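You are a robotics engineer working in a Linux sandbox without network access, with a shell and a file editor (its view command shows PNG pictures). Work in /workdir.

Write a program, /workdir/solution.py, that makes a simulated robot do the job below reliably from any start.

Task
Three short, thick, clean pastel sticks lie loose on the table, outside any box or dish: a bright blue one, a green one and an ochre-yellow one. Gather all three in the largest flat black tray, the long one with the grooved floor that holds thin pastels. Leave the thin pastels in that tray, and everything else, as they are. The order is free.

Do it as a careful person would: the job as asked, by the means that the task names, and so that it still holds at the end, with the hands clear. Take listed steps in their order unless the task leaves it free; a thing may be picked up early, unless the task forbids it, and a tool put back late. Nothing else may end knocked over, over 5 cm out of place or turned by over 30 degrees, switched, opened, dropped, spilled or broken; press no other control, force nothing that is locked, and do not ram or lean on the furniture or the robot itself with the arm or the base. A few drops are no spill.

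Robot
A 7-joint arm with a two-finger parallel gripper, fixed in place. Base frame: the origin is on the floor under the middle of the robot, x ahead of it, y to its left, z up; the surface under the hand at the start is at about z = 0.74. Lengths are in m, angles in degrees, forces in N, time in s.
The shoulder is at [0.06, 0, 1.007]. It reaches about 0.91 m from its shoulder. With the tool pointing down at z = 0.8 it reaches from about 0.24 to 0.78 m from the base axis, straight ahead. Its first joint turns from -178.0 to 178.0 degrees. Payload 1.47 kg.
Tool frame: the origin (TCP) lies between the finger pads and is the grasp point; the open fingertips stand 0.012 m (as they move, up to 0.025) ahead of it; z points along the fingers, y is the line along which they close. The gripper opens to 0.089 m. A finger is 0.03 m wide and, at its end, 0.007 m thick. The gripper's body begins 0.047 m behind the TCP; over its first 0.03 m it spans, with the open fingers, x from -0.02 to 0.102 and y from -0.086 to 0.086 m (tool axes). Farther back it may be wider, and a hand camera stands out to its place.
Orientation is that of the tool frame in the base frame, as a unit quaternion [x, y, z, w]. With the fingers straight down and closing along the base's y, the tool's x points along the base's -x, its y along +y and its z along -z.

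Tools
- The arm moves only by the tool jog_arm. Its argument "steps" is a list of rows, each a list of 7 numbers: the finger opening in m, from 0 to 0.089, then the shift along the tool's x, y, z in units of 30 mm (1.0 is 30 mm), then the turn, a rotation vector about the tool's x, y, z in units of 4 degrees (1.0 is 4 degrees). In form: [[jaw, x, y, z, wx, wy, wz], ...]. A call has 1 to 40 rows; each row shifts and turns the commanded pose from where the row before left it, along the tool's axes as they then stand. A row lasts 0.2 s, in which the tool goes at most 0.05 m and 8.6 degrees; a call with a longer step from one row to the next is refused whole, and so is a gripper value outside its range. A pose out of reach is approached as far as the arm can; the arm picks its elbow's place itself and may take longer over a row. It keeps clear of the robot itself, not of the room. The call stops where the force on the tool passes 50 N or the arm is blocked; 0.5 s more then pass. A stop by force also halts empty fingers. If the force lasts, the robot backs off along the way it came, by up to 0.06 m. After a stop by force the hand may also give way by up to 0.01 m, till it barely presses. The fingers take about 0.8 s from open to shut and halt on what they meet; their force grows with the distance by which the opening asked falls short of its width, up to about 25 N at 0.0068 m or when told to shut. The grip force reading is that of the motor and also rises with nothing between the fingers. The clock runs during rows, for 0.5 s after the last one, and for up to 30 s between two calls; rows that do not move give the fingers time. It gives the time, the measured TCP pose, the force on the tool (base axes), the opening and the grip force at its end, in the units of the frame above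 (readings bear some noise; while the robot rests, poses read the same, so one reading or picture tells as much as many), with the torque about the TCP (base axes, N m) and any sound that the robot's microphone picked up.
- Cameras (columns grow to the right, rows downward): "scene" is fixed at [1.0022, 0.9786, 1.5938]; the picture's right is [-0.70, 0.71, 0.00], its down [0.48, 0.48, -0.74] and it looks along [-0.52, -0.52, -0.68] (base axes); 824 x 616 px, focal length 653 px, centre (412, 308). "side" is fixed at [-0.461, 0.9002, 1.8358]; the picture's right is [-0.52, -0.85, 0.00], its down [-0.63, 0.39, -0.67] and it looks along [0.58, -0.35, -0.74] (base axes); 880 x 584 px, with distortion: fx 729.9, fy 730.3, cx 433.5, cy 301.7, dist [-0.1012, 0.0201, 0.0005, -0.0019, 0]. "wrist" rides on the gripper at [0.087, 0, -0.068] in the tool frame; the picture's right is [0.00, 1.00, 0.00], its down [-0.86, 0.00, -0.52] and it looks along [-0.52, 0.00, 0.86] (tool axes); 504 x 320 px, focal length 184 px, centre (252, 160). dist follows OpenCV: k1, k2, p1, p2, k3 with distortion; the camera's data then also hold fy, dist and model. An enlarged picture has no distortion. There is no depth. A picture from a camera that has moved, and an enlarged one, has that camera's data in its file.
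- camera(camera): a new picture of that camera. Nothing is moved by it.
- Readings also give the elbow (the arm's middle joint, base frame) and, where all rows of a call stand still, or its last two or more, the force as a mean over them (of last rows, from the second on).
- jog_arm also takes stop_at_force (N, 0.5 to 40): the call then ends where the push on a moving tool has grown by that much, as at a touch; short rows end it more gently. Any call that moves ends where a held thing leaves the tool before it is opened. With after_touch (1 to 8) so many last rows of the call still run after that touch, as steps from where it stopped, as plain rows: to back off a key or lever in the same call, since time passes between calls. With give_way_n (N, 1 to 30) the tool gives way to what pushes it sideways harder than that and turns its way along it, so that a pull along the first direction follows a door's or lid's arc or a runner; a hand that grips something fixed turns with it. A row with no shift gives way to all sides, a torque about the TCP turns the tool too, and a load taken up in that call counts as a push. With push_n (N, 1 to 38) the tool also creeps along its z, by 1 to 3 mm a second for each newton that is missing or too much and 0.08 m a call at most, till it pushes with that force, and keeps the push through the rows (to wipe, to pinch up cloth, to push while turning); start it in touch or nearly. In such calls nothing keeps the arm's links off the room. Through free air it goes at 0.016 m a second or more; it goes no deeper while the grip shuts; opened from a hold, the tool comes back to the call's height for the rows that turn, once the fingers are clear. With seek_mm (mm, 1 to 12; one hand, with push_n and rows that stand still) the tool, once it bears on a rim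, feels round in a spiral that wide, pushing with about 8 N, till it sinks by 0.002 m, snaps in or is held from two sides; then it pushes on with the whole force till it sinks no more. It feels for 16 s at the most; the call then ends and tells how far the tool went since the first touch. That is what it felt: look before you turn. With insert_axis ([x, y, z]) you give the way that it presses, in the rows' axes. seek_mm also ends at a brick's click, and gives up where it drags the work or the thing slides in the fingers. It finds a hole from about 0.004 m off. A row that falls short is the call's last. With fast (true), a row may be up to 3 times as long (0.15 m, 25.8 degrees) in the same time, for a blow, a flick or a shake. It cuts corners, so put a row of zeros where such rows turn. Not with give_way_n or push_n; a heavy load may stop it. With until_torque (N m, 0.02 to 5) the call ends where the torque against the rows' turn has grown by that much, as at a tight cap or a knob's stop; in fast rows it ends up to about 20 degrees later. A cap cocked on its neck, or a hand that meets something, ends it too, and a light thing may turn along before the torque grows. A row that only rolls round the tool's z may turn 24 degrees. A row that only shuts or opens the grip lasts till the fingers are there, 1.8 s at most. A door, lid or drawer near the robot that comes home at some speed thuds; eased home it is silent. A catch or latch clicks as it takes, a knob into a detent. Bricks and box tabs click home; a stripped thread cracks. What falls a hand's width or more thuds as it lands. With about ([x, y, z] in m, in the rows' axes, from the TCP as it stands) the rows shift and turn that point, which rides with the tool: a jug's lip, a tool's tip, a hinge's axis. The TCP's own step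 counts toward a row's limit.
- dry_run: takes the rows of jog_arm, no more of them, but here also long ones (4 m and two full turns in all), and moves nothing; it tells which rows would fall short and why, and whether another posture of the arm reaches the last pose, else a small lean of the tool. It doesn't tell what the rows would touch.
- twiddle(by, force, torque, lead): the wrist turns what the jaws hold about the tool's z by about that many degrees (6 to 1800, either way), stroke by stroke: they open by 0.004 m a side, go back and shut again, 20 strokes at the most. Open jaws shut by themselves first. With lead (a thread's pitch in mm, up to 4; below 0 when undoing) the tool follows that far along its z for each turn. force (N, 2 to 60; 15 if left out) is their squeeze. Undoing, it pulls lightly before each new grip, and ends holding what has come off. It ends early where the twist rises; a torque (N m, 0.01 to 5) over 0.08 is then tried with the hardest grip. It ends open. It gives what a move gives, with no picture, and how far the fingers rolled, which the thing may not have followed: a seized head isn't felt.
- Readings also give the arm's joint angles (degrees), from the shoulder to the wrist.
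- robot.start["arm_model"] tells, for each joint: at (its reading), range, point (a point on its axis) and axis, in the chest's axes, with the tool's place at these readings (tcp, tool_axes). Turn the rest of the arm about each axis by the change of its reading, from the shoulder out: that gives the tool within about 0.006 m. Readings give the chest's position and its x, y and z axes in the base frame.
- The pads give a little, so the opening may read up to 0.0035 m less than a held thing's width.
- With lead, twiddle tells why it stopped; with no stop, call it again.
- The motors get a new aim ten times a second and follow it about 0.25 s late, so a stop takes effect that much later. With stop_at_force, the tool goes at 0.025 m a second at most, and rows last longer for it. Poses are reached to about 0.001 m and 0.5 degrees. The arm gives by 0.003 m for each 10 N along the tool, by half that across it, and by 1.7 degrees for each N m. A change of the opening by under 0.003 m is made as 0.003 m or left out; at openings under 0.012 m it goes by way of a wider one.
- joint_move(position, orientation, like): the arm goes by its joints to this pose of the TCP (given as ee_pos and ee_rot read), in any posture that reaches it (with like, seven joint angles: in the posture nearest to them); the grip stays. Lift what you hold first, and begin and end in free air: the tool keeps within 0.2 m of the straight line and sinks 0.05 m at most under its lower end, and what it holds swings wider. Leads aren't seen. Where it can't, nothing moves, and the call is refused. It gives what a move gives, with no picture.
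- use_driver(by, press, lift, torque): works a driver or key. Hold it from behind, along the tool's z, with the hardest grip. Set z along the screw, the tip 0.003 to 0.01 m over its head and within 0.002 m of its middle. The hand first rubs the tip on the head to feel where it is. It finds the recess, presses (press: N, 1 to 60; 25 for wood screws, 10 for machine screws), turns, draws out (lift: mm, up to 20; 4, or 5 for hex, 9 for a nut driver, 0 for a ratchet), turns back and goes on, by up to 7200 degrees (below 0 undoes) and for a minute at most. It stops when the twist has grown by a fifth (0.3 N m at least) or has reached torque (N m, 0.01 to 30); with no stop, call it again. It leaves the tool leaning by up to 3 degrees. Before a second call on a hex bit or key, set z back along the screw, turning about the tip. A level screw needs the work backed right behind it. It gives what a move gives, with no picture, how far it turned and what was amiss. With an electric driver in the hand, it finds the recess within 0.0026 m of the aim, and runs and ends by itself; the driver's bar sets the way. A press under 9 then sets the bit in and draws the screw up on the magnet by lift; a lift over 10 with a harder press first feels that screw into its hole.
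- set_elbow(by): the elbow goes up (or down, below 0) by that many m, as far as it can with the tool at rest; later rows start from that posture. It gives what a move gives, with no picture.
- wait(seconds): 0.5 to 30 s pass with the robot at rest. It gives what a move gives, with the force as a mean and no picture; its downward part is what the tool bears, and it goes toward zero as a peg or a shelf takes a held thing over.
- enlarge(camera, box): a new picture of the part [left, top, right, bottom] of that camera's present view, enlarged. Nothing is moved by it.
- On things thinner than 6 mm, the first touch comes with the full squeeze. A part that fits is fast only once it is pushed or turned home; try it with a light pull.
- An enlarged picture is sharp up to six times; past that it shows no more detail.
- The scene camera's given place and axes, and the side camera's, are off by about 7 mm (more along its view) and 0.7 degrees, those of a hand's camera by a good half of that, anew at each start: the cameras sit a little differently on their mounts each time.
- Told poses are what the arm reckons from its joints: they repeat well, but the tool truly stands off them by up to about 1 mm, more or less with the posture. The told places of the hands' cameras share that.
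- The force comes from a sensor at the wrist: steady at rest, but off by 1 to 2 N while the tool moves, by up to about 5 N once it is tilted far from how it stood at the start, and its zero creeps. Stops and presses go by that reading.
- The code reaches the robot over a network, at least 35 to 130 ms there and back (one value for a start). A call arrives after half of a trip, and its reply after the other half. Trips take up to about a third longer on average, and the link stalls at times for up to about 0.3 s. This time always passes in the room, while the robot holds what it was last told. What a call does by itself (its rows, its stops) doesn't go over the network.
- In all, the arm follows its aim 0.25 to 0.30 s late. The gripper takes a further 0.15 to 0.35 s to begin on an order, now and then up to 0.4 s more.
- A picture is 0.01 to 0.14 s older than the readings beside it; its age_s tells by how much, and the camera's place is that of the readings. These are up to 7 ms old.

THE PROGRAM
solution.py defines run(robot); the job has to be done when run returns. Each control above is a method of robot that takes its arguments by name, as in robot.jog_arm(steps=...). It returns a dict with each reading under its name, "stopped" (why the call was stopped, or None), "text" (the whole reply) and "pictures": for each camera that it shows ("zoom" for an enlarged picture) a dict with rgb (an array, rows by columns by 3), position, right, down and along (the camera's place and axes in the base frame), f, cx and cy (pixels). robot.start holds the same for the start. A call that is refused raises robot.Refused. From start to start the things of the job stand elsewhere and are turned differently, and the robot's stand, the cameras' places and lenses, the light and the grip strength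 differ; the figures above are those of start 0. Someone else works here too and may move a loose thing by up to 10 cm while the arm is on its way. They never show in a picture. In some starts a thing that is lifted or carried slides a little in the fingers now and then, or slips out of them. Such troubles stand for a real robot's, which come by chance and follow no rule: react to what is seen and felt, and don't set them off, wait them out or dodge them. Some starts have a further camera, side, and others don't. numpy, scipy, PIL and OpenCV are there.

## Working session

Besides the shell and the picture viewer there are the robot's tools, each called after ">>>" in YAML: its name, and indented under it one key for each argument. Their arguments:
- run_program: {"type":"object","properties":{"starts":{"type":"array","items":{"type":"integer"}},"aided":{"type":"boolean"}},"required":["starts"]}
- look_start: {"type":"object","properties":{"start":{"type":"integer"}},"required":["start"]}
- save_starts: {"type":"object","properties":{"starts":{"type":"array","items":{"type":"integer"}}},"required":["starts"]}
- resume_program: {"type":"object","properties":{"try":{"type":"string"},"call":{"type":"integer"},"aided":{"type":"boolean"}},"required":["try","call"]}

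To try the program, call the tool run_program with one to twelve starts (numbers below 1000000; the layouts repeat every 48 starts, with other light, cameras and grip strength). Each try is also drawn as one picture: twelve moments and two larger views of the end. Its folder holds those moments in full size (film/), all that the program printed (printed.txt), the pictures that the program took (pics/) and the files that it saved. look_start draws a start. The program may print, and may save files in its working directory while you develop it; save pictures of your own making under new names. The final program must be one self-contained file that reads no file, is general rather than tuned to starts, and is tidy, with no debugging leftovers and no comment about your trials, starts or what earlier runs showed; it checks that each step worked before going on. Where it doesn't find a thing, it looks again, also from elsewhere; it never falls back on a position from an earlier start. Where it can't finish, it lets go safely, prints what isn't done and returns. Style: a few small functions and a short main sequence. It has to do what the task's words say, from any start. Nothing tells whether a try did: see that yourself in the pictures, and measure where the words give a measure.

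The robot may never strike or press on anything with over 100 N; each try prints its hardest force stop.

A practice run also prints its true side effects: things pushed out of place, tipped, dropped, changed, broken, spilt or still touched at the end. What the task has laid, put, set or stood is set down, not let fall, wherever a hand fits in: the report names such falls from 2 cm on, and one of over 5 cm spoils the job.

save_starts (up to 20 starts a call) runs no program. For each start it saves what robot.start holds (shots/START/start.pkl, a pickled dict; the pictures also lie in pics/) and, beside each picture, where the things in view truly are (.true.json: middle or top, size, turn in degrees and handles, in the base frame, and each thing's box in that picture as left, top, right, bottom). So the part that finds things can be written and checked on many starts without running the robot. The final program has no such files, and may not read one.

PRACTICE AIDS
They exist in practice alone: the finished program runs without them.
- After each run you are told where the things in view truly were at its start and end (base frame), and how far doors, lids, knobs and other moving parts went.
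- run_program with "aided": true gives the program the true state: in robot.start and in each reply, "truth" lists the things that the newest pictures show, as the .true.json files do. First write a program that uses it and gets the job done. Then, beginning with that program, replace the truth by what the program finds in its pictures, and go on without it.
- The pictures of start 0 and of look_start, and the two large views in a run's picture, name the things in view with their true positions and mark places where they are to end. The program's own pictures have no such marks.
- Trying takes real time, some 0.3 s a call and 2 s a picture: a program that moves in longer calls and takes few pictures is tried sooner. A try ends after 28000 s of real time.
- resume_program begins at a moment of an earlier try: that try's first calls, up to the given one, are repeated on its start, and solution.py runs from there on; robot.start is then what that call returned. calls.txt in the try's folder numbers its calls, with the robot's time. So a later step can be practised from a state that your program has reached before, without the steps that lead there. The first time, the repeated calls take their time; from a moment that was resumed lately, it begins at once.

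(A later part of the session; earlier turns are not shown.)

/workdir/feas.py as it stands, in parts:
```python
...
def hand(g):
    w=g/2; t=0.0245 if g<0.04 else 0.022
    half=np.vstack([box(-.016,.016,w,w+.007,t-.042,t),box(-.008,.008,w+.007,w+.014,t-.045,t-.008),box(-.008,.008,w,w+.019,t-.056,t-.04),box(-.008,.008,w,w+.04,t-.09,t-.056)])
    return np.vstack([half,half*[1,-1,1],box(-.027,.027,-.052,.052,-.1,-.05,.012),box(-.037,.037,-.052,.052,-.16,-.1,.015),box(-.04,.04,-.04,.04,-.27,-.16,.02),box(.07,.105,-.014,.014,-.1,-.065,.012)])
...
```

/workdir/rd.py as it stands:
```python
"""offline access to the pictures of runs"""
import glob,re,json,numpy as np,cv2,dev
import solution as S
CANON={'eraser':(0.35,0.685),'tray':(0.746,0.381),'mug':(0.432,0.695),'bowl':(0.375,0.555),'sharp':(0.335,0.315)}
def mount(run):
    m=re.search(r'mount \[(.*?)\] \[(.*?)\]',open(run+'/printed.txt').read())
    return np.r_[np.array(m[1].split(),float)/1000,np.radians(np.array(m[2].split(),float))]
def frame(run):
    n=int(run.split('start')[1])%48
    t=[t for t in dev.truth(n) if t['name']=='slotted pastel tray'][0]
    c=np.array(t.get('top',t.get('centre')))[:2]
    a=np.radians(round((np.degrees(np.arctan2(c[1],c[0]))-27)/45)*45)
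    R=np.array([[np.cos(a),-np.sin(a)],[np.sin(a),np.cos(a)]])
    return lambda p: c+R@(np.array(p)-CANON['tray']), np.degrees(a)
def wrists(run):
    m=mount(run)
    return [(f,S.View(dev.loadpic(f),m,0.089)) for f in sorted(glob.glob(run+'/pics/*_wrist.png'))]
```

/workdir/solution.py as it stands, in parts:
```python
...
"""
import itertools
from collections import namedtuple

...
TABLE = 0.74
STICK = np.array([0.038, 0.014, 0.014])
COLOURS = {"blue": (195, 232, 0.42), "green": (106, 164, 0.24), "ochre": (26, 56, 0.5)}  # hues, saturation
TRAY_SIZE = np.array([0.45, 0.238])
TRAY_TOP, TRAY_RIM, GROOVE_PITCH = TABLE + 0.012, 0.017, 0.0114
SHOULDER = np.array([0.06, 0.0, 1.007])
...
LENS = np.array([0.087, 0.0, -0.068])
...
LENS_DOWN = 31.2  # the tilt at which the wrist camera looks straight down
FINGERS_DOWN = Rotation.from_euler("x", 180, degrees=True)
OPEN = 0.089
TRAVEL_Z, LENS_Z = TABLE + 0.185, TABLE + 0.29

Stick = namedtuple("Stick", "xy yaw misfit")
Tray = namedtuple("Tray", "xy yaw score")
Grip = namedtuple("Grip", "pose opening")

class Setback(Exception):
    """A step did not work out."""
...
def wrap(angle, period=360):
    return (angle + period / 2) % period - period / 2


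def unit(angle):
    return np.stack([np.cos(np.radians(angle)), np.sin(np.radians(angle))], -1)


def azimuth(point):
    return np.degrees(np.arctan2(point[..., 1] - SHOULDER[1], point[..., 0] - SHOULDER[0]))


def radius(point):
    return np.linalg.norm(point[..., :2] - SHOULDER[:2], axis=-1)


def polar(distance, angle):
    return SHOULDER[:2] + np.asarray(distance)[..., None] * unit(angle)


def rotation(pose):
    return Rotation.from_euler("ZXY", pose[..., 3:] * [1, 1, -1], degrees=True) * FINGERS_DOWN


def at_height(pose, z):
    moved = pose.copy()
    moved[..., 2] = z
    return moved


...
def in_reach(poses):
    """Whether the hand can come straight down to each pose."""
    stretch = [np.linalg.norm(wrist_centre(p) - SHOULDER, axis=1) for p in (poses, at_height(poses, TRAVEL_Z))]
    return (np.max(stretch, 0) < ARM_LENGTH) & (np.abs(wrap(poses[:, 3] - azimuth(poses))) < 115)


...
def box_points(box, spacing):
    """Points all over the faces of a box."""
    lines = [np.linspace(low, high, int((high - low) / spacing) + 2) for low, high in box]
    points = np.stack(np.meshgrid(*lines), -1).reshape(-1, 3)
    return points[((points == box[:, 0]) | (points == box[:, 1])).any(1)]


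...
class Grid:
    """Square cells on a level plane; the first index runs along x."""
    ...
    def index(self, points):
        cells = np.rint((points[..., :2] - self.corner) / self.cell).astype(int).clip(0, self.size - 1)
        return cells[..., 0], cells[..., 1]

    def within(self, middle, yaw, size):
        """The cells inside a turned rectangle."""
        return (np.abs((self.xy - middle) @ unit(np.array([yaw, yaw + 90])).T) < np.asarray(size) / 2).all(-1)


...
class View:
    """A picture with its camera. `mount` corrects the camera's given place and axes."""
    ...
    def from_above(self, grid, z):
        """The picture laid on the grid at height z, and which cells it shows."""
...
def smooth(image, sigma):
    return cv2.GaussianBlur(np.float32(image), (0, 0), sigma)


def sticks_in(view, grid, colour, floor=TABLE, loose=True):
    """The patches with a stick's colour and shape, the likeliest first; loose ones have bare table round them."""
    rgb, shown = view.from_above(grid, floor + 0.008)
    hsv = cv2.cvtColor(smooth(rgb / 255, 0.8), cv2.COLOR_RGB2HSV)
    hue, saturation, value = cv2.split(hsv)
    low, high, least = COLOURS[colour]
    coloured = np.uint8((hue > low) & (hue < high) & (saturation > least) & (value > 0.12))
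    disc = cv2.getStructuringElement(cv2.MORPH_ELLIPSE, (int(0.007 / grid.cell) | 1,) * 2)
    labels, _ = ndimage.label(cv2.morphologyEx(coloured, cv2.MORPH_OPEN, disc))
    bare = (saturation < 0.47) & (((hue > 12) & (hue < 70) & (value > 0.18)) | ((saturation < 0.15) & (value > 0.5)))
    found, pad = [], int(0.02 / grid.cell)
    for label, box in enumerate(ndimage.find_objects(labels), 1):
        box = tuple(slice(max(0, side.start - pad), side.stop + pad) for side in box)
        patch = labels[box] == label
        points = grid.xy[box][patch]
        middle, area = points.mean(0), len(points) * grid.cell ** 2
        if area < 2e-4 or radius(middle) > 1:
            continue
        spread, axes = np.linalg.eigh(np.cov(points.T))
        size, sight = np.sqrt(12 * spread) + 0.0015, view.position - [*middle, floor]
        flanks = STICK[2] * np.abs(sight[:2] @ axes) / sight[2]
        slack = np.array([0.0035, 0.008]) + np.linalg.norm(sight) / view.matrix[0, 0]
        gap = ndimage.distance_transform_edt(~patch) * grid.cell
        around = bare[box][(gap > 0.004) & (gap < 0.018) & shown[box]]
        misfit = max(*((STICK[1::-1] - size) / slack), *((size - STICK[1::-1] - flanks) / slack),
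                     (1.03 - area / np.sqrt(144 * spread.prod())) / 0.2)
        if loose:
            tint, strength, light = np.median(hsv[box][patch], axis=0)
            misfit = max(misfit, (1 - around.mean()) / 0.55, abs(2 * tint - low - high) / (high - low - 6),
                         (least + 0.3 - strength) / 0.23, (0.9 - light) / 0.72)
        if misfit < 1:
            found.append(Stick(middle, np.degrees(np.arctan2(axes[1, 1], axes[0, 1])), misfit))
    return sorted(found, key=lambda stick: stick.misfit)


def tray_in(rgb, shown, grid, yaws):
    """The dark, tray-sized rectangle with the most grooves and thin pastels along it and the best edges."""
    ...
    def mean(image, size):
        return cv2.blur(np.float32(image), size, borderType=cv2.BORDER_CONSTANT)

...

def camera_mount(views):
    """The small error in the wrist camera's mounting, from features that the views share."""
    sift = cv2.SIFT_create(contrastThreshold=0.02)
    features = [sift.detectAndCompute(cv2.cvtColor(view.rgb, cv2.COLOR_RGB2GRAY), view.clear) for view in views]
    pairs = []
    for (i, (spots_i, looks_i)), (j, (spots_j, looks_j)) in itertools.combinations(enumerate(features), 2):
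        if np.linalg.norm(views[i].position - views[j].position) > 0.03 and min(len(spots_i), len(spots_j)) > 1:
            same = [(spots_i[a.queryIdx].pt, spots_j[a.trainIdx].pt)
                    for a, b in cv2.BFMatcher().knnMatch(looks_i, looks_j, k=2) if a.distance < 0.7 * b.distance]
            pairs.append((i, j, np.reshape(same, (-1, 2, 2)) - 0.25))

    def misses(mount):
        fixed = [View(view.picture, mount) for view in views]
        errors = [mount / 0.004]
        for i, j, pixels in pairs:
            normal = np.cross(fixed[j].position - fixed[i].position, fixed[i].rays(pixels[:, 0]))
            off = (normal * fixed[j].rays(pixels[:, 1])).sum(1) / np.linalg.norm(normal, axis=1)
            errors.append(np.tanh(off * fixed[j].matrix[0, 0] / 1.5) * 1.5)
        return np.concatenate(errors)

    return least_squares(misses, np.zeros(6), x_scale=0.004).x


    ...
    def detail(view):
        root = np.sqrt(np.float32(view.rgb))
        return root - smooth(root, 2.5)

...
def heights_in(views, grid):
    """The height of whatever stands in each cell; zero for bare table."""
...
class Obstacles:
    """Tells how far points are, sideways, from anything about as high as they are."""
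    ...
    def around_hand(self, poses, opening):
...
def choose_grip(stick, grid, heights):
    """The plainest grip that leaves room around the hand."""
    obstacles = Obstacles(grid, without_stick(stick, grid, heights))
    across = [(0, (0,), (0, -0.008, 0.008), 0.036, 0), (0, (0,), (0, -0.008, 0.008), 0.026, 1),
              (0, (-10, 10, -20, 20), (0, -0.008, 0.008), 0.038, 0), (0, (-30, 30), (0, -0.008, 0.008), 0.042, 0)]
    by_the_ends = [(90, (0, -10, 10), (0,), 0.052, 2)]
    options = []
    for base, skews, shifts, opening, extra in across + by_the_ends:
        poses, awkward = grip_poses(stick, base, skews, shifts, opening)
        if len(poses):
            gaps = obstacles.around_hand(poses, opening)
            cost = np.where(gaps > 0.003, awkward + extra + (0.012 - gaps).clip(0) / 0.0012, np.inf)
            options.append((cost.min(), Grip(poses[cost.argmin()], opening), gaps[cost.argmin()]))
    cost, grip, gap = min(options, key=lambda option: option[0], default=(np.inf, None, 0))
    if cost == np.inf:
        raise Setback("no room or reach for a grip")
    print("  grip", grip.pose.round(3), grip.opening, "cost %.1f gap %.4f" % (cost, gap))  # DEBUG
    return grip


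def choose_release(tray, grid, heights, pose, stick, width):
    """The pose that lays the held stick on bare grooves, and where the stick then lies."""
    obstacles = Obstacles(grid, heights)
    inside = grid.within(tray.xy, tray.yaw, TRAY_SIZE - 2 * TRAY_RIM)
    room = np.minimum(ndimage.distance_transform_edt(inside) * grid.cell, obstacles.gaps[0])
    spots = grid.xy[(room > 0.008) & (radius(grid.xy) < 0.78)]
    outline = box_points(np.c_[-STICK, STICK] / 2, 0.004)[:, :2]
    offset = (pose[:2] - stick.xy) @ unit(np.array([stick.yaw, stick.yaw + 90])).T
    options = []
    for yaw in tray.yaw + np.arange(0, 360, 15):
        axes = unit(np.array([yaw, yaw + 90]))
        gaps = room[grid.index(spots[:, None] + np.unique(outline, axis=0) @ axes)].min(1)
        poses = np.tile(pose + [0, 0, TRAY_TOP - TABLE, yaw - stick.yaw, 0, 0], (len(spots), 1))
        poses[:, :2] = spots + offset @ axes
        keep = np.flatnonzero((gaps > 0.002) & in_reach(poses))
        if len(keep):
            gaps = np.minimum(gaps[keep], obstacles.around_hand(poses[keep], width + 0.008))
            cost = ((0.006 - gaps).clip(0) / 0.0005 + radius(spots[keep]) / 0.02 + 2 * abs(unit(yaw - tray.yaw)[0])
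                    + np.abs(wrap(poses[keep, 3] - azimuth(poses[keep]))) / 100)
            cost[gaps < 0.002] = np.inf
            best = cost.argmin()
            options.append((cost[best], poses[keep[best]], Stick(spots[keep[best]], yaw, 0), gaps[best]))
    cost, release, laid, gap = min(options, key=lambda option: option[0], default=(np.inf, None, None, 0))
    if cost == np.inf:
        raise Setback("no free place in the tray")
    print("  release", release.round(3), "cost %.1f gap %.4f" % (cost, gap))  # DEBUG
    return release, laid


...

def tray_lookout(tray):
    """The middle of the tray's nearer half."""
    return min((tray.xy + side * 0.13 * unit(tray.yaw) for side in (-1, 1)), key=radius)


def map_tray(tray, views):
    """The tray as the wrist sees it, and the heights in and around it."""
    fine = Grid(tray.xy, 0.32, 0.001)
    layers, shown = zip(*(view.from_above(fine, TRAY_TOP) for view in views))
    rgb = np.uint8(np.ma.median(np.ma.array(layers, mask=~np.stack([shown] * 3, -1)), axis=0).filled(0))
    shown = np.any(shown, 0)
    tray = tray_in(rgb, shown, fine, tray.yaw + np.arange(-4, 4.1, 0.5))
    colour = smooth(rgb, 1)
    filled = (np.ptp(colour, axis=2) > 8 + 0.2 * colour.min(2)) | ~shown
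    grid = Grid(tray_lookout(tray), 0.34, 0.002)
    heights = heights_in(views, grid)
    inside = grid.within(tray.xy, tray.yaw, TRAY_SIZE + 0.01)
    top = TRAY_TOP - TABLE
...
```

```bash
cd /workdir && python3 - <<'E'
s=open('solution.py').read()
s=s.replace("np.sqrt(12 * spread) + 0.0015","np.sqrt(12 * spread) + 0.001").replace("np.array([0.0035, 0.008])","np.array([0.003, 0.008])")
s=s.replace('''def sticks_in(view, grid, colour, floor=TABLE, loose=True):
    """The patches with a stick's colour and shape, the likeliest first; loose ones have bare table round them."""
    rgb, shown = view.from_above(grid, floor + 0.008)
    hsv = cv2.cvtColor(smooth(rgb / 255, 0.8), cv2.COLOR_RGB2HSV)
    hue, saturation, value = cv2.split(hsv)
    low, high, least = COLOURS[colour]
    coloured = np.uint8((hue > low) & (hue < high) & (saturation > least) & (value > 0.12))
    disc = cv2.getStructuringElement(cv2.MORPH_ELLIPSE, (int(0.007 / grid.cell) | 1,) * 2)
    labels, _ = ndimage.label(cv2.morphologyEx(coloured, cv2.MORPH_OPEN, disc))
''','''def coloured_cells(view, grid, colour, floor):
    """The cells that have a stick's colour, the cells in view, and their hue, saturation and value."""
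    rgb, shown = view.from_above(grid, floor + 0.008)
    hsv = cv2.cvtColor(smooth(rgb / 255, 0.8), cv2.COLOR_RGB2HSV)
    low, high, least = COLOURS[colour]
    return cv2.inRange(hsv, (low, least, 0.1), (high, 1, 2)) // 255, shown, hsv


def sticks_in(view, grid, colour, floor=TABLE):
    """The patches that have a stick's colour and shape, the likeliest first."""
    coloured, shown, hsv = coloured_cells(view, grid, colour, floor)
    hue, saturation, value = cv2.split(hsv)
    low, high, least = COLOURS[colour]
    disc = cv2.getStructuringElement(cv2.MORPH_ELLIPSE, (int(0.007 / grid.cell) | 1,) * 2)
    labels, _ = ndimage.label(cv2.morphologyEx(coloured, cv2.MORPH_OPEN, disc))
''')
s=s.replace("        if loose:\n","        if floor == TABLE:\n")
head=s[:s.index('def choose_release(')]
tail='''def choose_release(tray, view, held):
    """The pose that lays the held stick on bare grooves, and the place where the stick then lies."""
    grid = Grid(tray_lookout(tray), 0.3, 0.002)
    obstacles = Obstacles(grid, tray_heights(tray, view, grid))
    inside = grid.within(tray.xy, tray.yaw, TRAY_SIZE - 2 * TRAY_RIM)
    room = np.minimum(ndimage.distance_transform_edt(inside) * grid.cell, obstacles.gaps[0])
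    spots = grid.xy[(room > 0.008) & (radius(grid.xy) < 0.75)]
    outline = np.unique(box_points(np.c_[-held.size, held.size] / 2, 0.004)[:, :2], axis=0)
    tilt = min(held.tilt, 35)
    resting = np.c_[spots, np.full(len(spots), TRAY_TOP + unit(held.tilt - tilt) @ held.size[[2, 0]] / 2)]
    options = []
    for heading in tray.yaw + np.arange(0, 360, 15):
        poses = np.c_[resting, np.tile([heading, 0, tilt], (len(spots), 1))]
        poses[:, :3] -= rotation(poses).apply(held.centre)
        gaps = room[grid.index(spots[:, None] + outline @ unit(np.array([heading, heading + 90])))].min(1)
        keep = np.flatnonzero((gaps > 0.002) & in_reach(poses))
        if len(keep):
            gaps = np.minimum(gaps[keep], obstacles.around_hand(poses[keep], held.size[1] + 0.01))
            along_grooves = np.abs(unit(heading - tray.yaw)) @ held.size[:2] / STICK[0]
            cost = ((0.006 - gaps).clip(0) / 0.0005 + radius(spots[keep]) / 0.02 + 3 * along_grooves
                    + np.abs(wrap(heading - azimuth(poses[keep]))) / 100)
            cost[gaps < 0.002] = np.inf
            options.append((cost.min(), poses[keep[cost.argmin()]], spots[keep[cost.argmin()]], gaps[cost.argmin()]))
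    cost, release, spot, gap = min(options, key=lambda option: option[0], default=(np.inf, None, None, 0))
    if cost == np.inf:
        raise Setback("there is no free place in the tray")
    log("  release", release, "cost %.1f gap %.4f" % (cost, gap))  # DEBUG
    return release, spot


# ---------------------------------------------------------------- the arm

class Arm:
    def __init__(self, robot):
        self.robot, self.state, self.jaw, self.mount = robot, robot.start, OPEN, np.zeros(6)

    @property
    def pose(self):
        position = np.array(self.state["ee_pos"])
        angles = (Rotation.from_quat(self.state["ee_rot"]) * FINGERS_DOWN).as_euler("ZXY", degrees=True) * [1, 1, -1]
        untwisted = azimuth(position) - self.state["joint angles"][6]
        return np.r_[position, untwisted + wrap(angles[0] - untwisted), angles[1:]]

    @property
    def holding(self):
        return self.jaw == 0 and self.state["opening"] > 0.006

    def rows(self, goal, step):
        """Rows that lead to the goal on an arc round the shoulder."""
        pose = self.pose
        start = np.r_[radius(pose), azimuth(pose), pose[2:]]
        bearing = start[1] + wrap(azimuth(goal) - start[1])
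        end = np.r_[radius(goal), bearing, goal[2], bearing + wrap(goal[3] - bearing), goal[4:]]
        change = end - start
        way = np.linalg.norm([change[0], np.radians(change[1]) * max(start[0], end[0]), change[2]])
        path = np.linspace(start, end, int(max(way / step, np.abs(change[3:]).sum() / 8)) + 2)
        path[:, :2] = polar(path[:, 0], path[:, 1])
        turns = rotation(path)
        shifts = turns[:-1].inv().apply(np.diff(path[:, :3], axis=0)) / 0.03
        twists = (turns[:-1].inv() * turns[1:]).as_rotvec(degrees=True) / 4
        return np.c_[np.full(len(shifts), self.jaw), shifts, twists].tolist()

    def move(self, goal, step=0.04, **options):
        """Go to a pose; tells whether a touch ended the move."""
        rows, held = self.rows(goal, step), self.holding
        for first in range(0, len(rows), 40):
            self.state = self.robot.jog_arm(steps=rows[first:first + 40], **options)
            if self.state["stopped"]: log("  stopped:", self.state["stopped"][:200 if "as much as" not in self.state["stopped"] else 17], self.pose, self.state["wrist_force"], self.state["opening"])  # DEBUG
            if held and not self.holding:
                print("SLIP", self.pose, self.state["clock"]); log(self.state["text"])  # DEBUG
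                raise Setback("it slipped out of the fingers")
            if self.state["stopped"]:
                if not options:
                    raise Setback("the arm was " + self.state["stopped"])
                return True
        if np.linalg.norm(self.pose[:3] - goal[:3]) > 0.004: log("  short", goal, self.pose, self.state["joint angles"])  # DEBUG
        return False

    def lower(self, goal):
        """Go down gently until the goal, a touch near it, or a touch that comes twice."""
        for _ in range(4):
            before = self.pose[2]
            if not self.move(goal, 0.002, stop_at_force=3) or min(self.pose[2] - goal[2], before - self.pose[2]) < 0.005:
                return

    def set_jaw(self, opening):
        self.jaw = min(opening, OPEN)
        self.state = self.robot.jog_arm(steps=[[self.jaw, 0, 0, 0, 0, 0, 0]] * 2)

    def rise(self):
        if self.pose[2] < TRAVEL_Z - 0.01:
            self.move(at_height(self.pose, TRAVEL_Z), 0.025)

    def get_ready(self):
        """Untwist the wrist and bring the elbow up over the shoulder."""
        pose = self.pose
        self.move(np.r_[pose[:2], max(pose[2], TRAVEL_Z + 0.04), azimuth(pose), 0, 0])
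        if abs(self.state["joint angles"][2]) > 30:
            with contextlib.suppress(self.robot.Refused):
                self.state = self.robot.set_elbow(by=0.2)
                self.state = self.robot.joint_move(position=self.state["ee_pos"], orientation=self.state["ee_rot"],
                                                   like=[float(azimuth(pose)), -10, 0, 125, 0, 65, 0])

    def look(self):
        return View(self.robot.camera(camera="wrist")["pictures"]["wrist"], self.mount, self.state["opening"])

    def look_down(self, xy, turn=0, tilt=LENS_DOWN):
        """A wrist picture from over a place, or from as near as the arm gets."""
        self.rise()
        if not self.holding:
            self.jaw = OPEN
        pose = np.r_[polar(np.clip(radius(xy), 0.42, 0.85), azimuth(xy)), LENS_Z, azimuth(xy) + turn, 0, tilt]
        pose[:3] -= rotation(pose).apply(LENS)
        pose[2] = max(pose[2], TRAVEL_Z)
        self.move(pose)
        return self.look()

    def survey(self, xy):
        """Five pictures round a place and the way to it; the last is from right over it."""
        reach, bearing = min(radius(xy), 0.85), azimuth(xy)
        offsets = ((-0.025, -0.05), (-0.025, 0.05), (-0.085, 0.035), (-0.085, -0.035), (0, 0))
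        return [self.look_down(polar(reach + out, bearing) + side * unit(bearing + 90)) for out, side in offsets]

    def calibrate(self, xy):
        """Find how the wrist camera sits, from pictures of a place with much detail."""
        views = self.survey(xy) + [self.look_down(xy, turn, tilt) for turn, tilt in ((45, 20), (-40, LENS_DOWN), (0, 0))]
        self.mount = camera_mount(views)
        log("mount", (self.mount[:3] * 1000).round(1), np.degrees(self.mount[3:]).round(2))  # DEBUG

    def room_views(self):
        names = [name for name in self.robot.start["pictures"] if name != "wrist"]
        return [View(self.robot.camera(camera=name)["pictures"][name]) for name in names]


# ---------------------------------------------------------------- the job

def search(arm, bearings, reaches):
    """Pictures from the fixed cameras, then in turn from the wrist and from them with the arm elsewhere."""
    yield from arm.room_views()
    for bearing in bearings:
        for reach in reaches:
            yield arm.look_down(polar(reach, bearing))
        yield from arm.room_views()


def find_tray(arm):
    room, guesses = Grid(SHOULDER, 1.05, 0.0025), []
    for view in search(arm, azimuth(arm.pose) + np.array([0, 25, -25]), [0.55]):
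        guesses.append(tray_in(*view.from_above(room, TRAY_TOP), room, range(0, 180, 3)))
        log("  rough", guesses[-1])  # DEBUG
        if guesses[-1].score > 0.16:
            break
    tray = max(guesses, key=lambda guess: guess.score)
    if tray.score < 0.12:
        raise Setback("the tray was not found")
    return tray


def see_tray(arm, tray):
    """The tray's present place, and a picture from over its nearer half."""
    view, grid = arm.look_down(tray_lookout(tray), tilt=20), Grid(tray.xy, 0.34, 0.001)
    tray = tray_in(*view.from_above(grid, TRAY_TOP), grid, tray.yaw + np.arange(-6, 7))
    log("  tray", tray)  # DEBUG
    if tray.score < 0.08:
        raise Setback("the tray is not where it was")
    return tray, view


def locate(arm, colour, near):
    """The stick as seen from right over it."""
    for _ in range(3):
        found = sticks_in(arm.look_down(near), Grid(near, 0.2, 0.001), colour)
        if not found:
            return None
        if np.linalg.norm(found[0].xy - near) < 0.04:
            return found[0]
        near = found[0].xy


def find_stick(arm, colour, tray):
    """Search the table that stretches from the tray to where the hand started, and on beyond."""
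    room, edge = Grid(SHOULDER, 1.0, 0.002), azimuth(tray_lookout(tray))
    side = np.sign(wrap(azimuth(np.array(arm.robot.start["ee_pos"])) - edge))
    for view in search(arm, edge + side * np.array([5, 25, 45, 65]), [0.52, 0.78]):
        for guess in sticks_in(view, room, colour)[:2]:
            log("  guess", guess)  # DEBUG
            if -10 < side * wrap(azimuth(guess.xy) - edge) < 90 and radius(guess.xy) > 0.28:
                stick = locate(arm, colour, guess.xy)
                if stick:
                    return stick
    raise Setback("it was not found on the table")


def check_unmoved(view, colour, stick):
    grid = Grid(stick.xy, 0.03, 0.001)
    coloured, shown, _ = coloured_cells(view, grid, colour, TABLE)
    body = grid.within(stick.xy, stick.yaw, STICK[:2]) & shown
    log("  cover %.2f %d" % (coloured[body].mean(), body.sum()))  # DEBUG
    if coloured[body].sum() < 0.55 * body.sum():
        print("MOVED", stick.xy)  # DEBUG
        raise Setback("it has moved")


def pick_up(arm, colour, stick):
    """Grip the stick; tells how it lies in the hand."""
    views = arm.survey(stick.xy)
    check_unmoved(views[-1], colour, stick)
    grid = Grid(stick.xy, 0.34, 0.002)
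    heights = heights_in(views, grid)
    DEBUG.append((colour, stick, views[-1].from_above(grid, TABLE)[0], grid.corner, heights))  # DEBUG
    log("  stick", stick)  # DEBUG
    pose, arm.jaw, size = choose_grip(stick, grid, heights)
    arm.move(at_height(pose, TRAVEL_Z))
    arm.lower(at_height(pose, pose[2] + 0.035), 0.025)
    check_unmoved(arm.look(), colour, stick)
    arm.lower(pose)
    if np.linalg.norm(arm.pose[:3] - pose[:3]) > 0.004:
        raise Setback("the fingers did not get down beside it")
    opening = arm.jaw
    arm.set_jaw(0)
    log("  held", arm.state["opening"], arm.state["gripper_force"], arm.state["wrist_force"])  # DEBUG
    if abs(arm.state["opening"] - size[1]) > 0.004:
        arm.set_jaw(opening)
        raise Setback("the fingers did not close on it squarely")
    centre = rotation(arm.pose).inv().apply([*stick.xy, TABLE + STICK[2] / 2] - arm.pose[:3])
    return Held(centre * [1, 0, 1], size, arm.pose[5])


def lay_down(arm, pose):
    arm.rise()
    arm.move(at_height(pose, TRAVEL_Z))
    arm.move(at_height(pose, pose[2] + 0.035), 0.025)
    arm.lower(at_height(pose, pose[2] - 0.004))
    log("  down %.4f" % (arm.pose - pose)[2], arm.state["opening"], arm.state["wrist_force"])  # DEBUG
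    arm.set_jaw(arm.state["opening"] + 0.01)
    arm.move(at_height(arm.pose, arm.pose[2] + 0.025), 0.008)


def fetch(arm, colour, tray):
    """Bring a stick to the tray and tell where it was laid. If that fails, it goes back where it was."""
    held = pick_up(arm, colour, find_stick(arm, colour, tray))
    origin = arm.pose
    try:
        release, spot = choose_release(*see_tray(arm, tray), held)
        lay_down(arm, release)
        return spot
    finally:
        if arm.holding:
            lay_down(arm, origin)


def gathered(tray, view, spots):
    """The colours of the sticks that lie in the tray, about where they were laid."""
    def lies_there(colour, spot):
        found = sticks_in(view, Grid(spot, 0.06, 0.001), colour, TRAY_TOP)
        log("  in tray", colour, [(1000 * (stick.xy - spot)).round() for stick in found], [round(float(stick.misfit), 2) for stick in found])  # DEBUG
        return any(np.linalg.norm(stick.xy - spot) < 0.025 for stick in found)

    return [colour for colour, spot in spots.items() if lies_there(colour, spot)]


DEBUG = []  # DEBUG
np.set_printoptions(suppress=True, precision=3, linewidth=200, legacy="1.25")  # DEBUG
def log(*words): print(*words, file=open("log.txt", "a"))  # DEBUG


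def run(robot):
    arm, spots, done = Arm(robot), {}, []
    try:
        arm.get_ready()
        tray = find_tray(arm)
        arm.calibrate(tray_lookout(tray))
        tray, view = see_tray(arm, tray)
        for colour in list(COLOURS) * ROUNDS:
            if colour not in done:
                log(colour, arm.state["clock"])  # DEBUG
                try:
                    spots[colour] = fetch(arm, colour, tray)
                except Setback as setback:
                    print(f"The {colour} stick: {setback}.")
                    log(f"The {colour} stick: {setback}.")  # DEBUG
                tray, view = see_tray(arm, tray)
                done = gathered(tray, view, spots)
    except (Setback, robot.Refused) as setback:
        print(f"Giving up: {setback}.")
    import pickle; pickle.dump([(a, tuple(b), c, d, e) for a, b, c, d, e in DEBUG], open("debug.pkl", "wb"))  # DEBUG
    left = [colour for colour in COLOURS if colour not in done]
    print("Not in the tray: " + ", ".join(left) if left else "All three sticks are in the tray.")
'''
s=head+tail
s=s.replace('''    def lower(self, goal):
        """Go down gently until the goal, a touch near it, or a touch that comes twice."""
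        for _ in range(4):
            before = self.pose[2]
            if not self.move(goal, 0.002, stop_at_force=3) or min(self.pose[2] - goal[2], before - self.pose[2]) < 0.005:
                return
''','''    def lower(self, goal, step=0.002):
        """Go down gently until the goal, a touch near it, or a touch that comes twice; tells whether it got there."""
        for attempt in range(4):
            before = self.pose[2]
            touched = self.move(goal, step, stop_at_force=3)
            if not touched or self.pose[2] < goal[2] + 0.007 or (attempt and self.pose[2] > before - 0.002):
                break
        return np.linalg.norm(self.pose[:3] - goal[:3]) < 0.004
''')
s=s.replace('''    arm.lower(at_height(pose, pose[2] + 0.035), 0.025)
    check_unmoved(arm.look(), colour, stick)
    arm.lower(pose)
    if np.linalg.norm(arm.pose[:3] - pose[:3]) > 0.004:
        raise Setback("the fingers did not get down beside it")
''','''    for height, step in ((0.035, 0.025), (0, 0.003)):
        check_unmoved(arm.look(), colour, stick)
        if not arm.lower(at_height(pose, pose[2] + height), step):
            raise Setback("the fingers did not get down beside it")
''')
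s=s.replace('import itertools\n','import contextlib\nimport itertools\n')
s=s.replace('''Grip = namedtuple("Grip", "pose opening")''','''Held = namedtuple("Held", "centre size tilt")  # in the tool frame; along and across the hand; when it lay flat''')
s=s.replace("TRAVEL_Z, LENS_Z = TABLE + 0.185, TABLE + 0.29\n","TRAVEL_Z, LENS_Z = TABLE + 0.185, TABLE + 0.29\nROUNDS = 5\n")
s=s.replace('''            options.append((cost.min(), Grip(poses[cost.argmin()], opening), gaps[cost.argmin()]))
    cost, grip, gap = min(options, key=lambda option: option[0], default=(np.inf, None, 0))
    if cost == np.inf:
        raise Setback("no room or reach for a grip")
    print("  grip", grip.pose.round(3), grip.opening, "cost %.1f gap %.4f" % (cost, gap))  # DEBUG
''','''            options.append((cost.min(), (poses[cost.argmin()], opening, STICK[[1, 0, 2]] if base else STICK), gaps[cost.argmin()]))
    cost, grip, gap = min(options, key=lambda option: option[0], default=(np.inf, None, 0))
    if cost == np.inf:
        raise Setback("there is no room or reach for a grip")
    log("  grip", *grip[:2], "cost %.1f gap %.4f" % (cost, gap))  # DEBUG
''')
s=s.replace('''def camera_mount(views):''','''def tray_lookout(tray):
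    """The middle of the tray's nearer part."""
    return min((tray.xy + side * 0.14 * unit(tray.yaw) for side in (-1, 1)), key=radius)


def tray_heights(tray, view, grid):
    """Zero for the tray's bare floor, a stick's height for what lies on it, a box's height all round it."""
    rgb, shown = view.from_above(grid, TRAY_TOP)
    inside = grid.within(tray.xy, tray.yaw, TRAY_SIZE)
    colour = smooth(rgb, 0.7) + 15
    tint = colour / np.median(colour[inside & shown], axis=0)
    bare = shown & (tint.max(2) < 1.2 * tint.min(2)) & (tint.min(2) < 2.2)
    DEBUG.append(("tray", tray, rgb, grid.corner, ~bare & inside))  # DEBUG
    return np.where(inside, ~bare * (TRAY_TOP - TABLE + STICK[2]), 0.05)


def camera_mount(views):''')
open('solution.py','w').write(s)
E
cat > t18.py <<'E'
import rd,dev,glob,numpy as np,cv2,sys,time, solution as S
S.log=print
tiles=[]
for run in sorted(glob.glob('runs/'+sys.argv[1]+'*')):
    F,a=rd.frame(run); c=F(rd.CANON['tray']); tray=S.Tray(c+[0.02,-0.02],a+2,0)
    W=rd.wrists(run); f,v=W[5]
    g=S.Grid(tray.xy,0.34,0.001); t0=time.time()
    t=S.tray_in(*v.from_above(g,S.TRAY_TOP),g,tray.yaw+np.arange(-6,7))
    print(run,f[-14:],(t.xy-c)*1000,t.yaw-a,'%.3f'%t.score,'%.1fs'%(time.time()-t0))
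    g=S.Grid(S.tray_lookout(t),0.3,0.002); H=S.tray_heights(t,v,g); rgb=v.from_above(g,S.TRAY_TOP)[0]
    t0=time.time(); S.choose_release(t,v,S.Held(np.array([-0.008,0,0.02]),S.STICK,15)); print('%.1fs'%(time.time()-t0))
    im=np.where((H>0)[...,None],0.6*rgb+[100,0,0],rgb).astype('u1')
    tiles.append(cv2.resize(im[70:-70,70:-70,::-1],None,fx=2.2,fy=2.2))
cv2.imwrite('view/a.png',np.vstack([np.hstack(tiles[:4]),np.hstack(tiles[4:8])]))
E
python3 t18.py '00[56]'
```

```text
runs/005_start0 /014_wrist.png [-2.  3.] 0.0 0.186 0.9s
  release [ 0.554  0.373  0.78  90.     0.    15.   ] cost 32.5 gap 0.0060
2.7s
runs/005_start27 /019_wrist.png [-2.278  0.191] -1.0 0.188 0.7s
  release [ 0.692 -0.094  0.78  44.     0.    15.   ] cost 33.5 gap 0.0072
3.2s
runs/006_start1 /014_wrist.png [1. 2.] 0.0 0.184 1.0s
  release [ 0.371 -0.554  0.78   0.     0.    15.   ] cost 33.4 gap 0.0060
2.9s
runs/006_start2 /015_wrist.png [-2. 12.] 0.0 0.182 0.6s
  release [ 0.556  0.37   0.78  90.     0.    15.   ] cost 32.5 gap 0.0060
2.6s
runs/006_start3 /017_wrist.png [1. 2.] 0.0 0.186 0.4s
  release [ 0.371 -0.554  0.78   0.     0.    15.   ] cost 33.4 gap 0.0060
2.4s
runs/006_start5 /015_wrist.png [-0.683 -1.636] -1.0 0.204 0.5s
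  release [ 0.557  0.37   0.78  89.     0.    15.   ] cost 32.6 gap 0.0060
2.7s
runs/006_start6 /015_wrist.png [-1.63   1.381] -1.0 0.178 0.5s
  release [ 0.37  -0.557  0.78  -1.     0.    15.   ] cost 33.5 gap 0.0060
2.3s
runs/006_start8 /015_wrist.png [-0.683 -1.636] -1.0 0.202 0.5s
  release [ 0.557  0.37   0.78  89.     0.    15.   ] cost 32.6 gap 0.0060
2.4s
```

View /workdir/view/a.png

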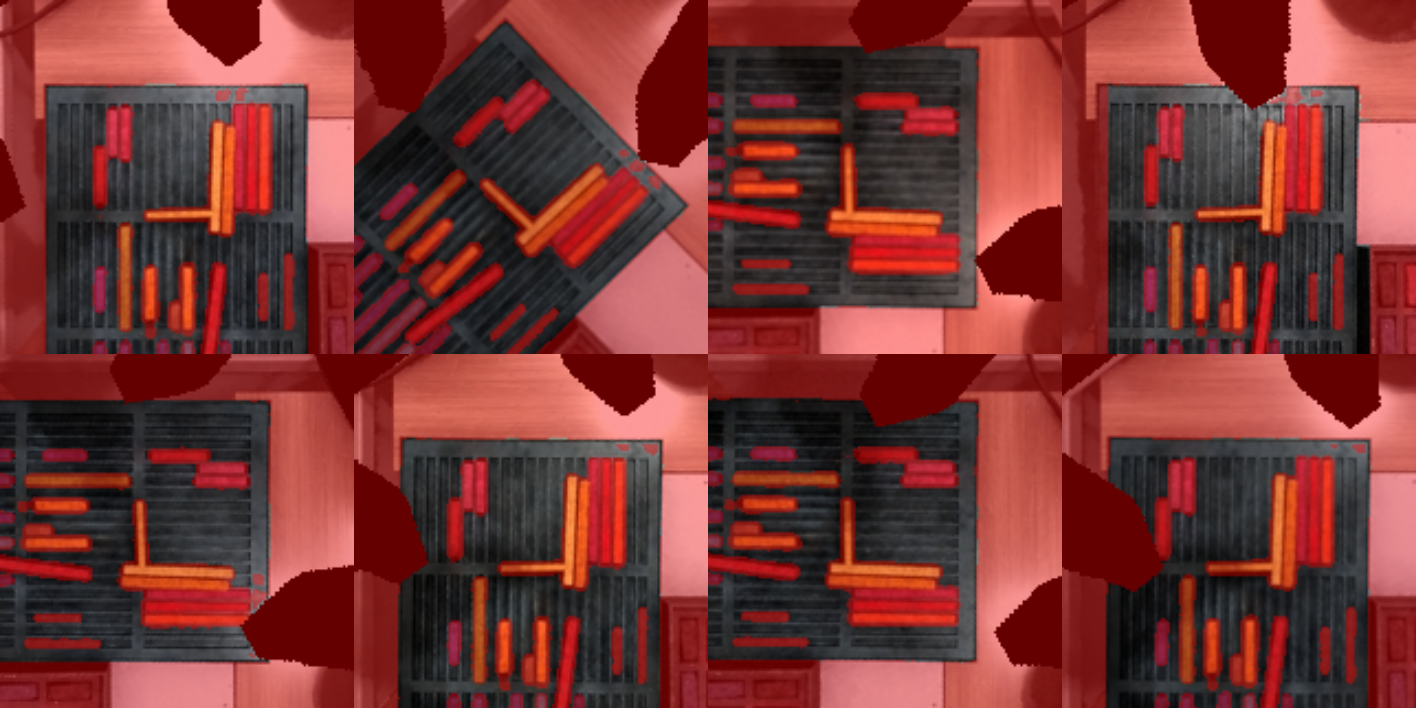

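```bash
cd /workdir && sed -i 's/(tint.min(2) < 2.2)/(tint.min(2) < 3)/' solution.py && python3 -c "import solution"
```

```text
(no output)
```

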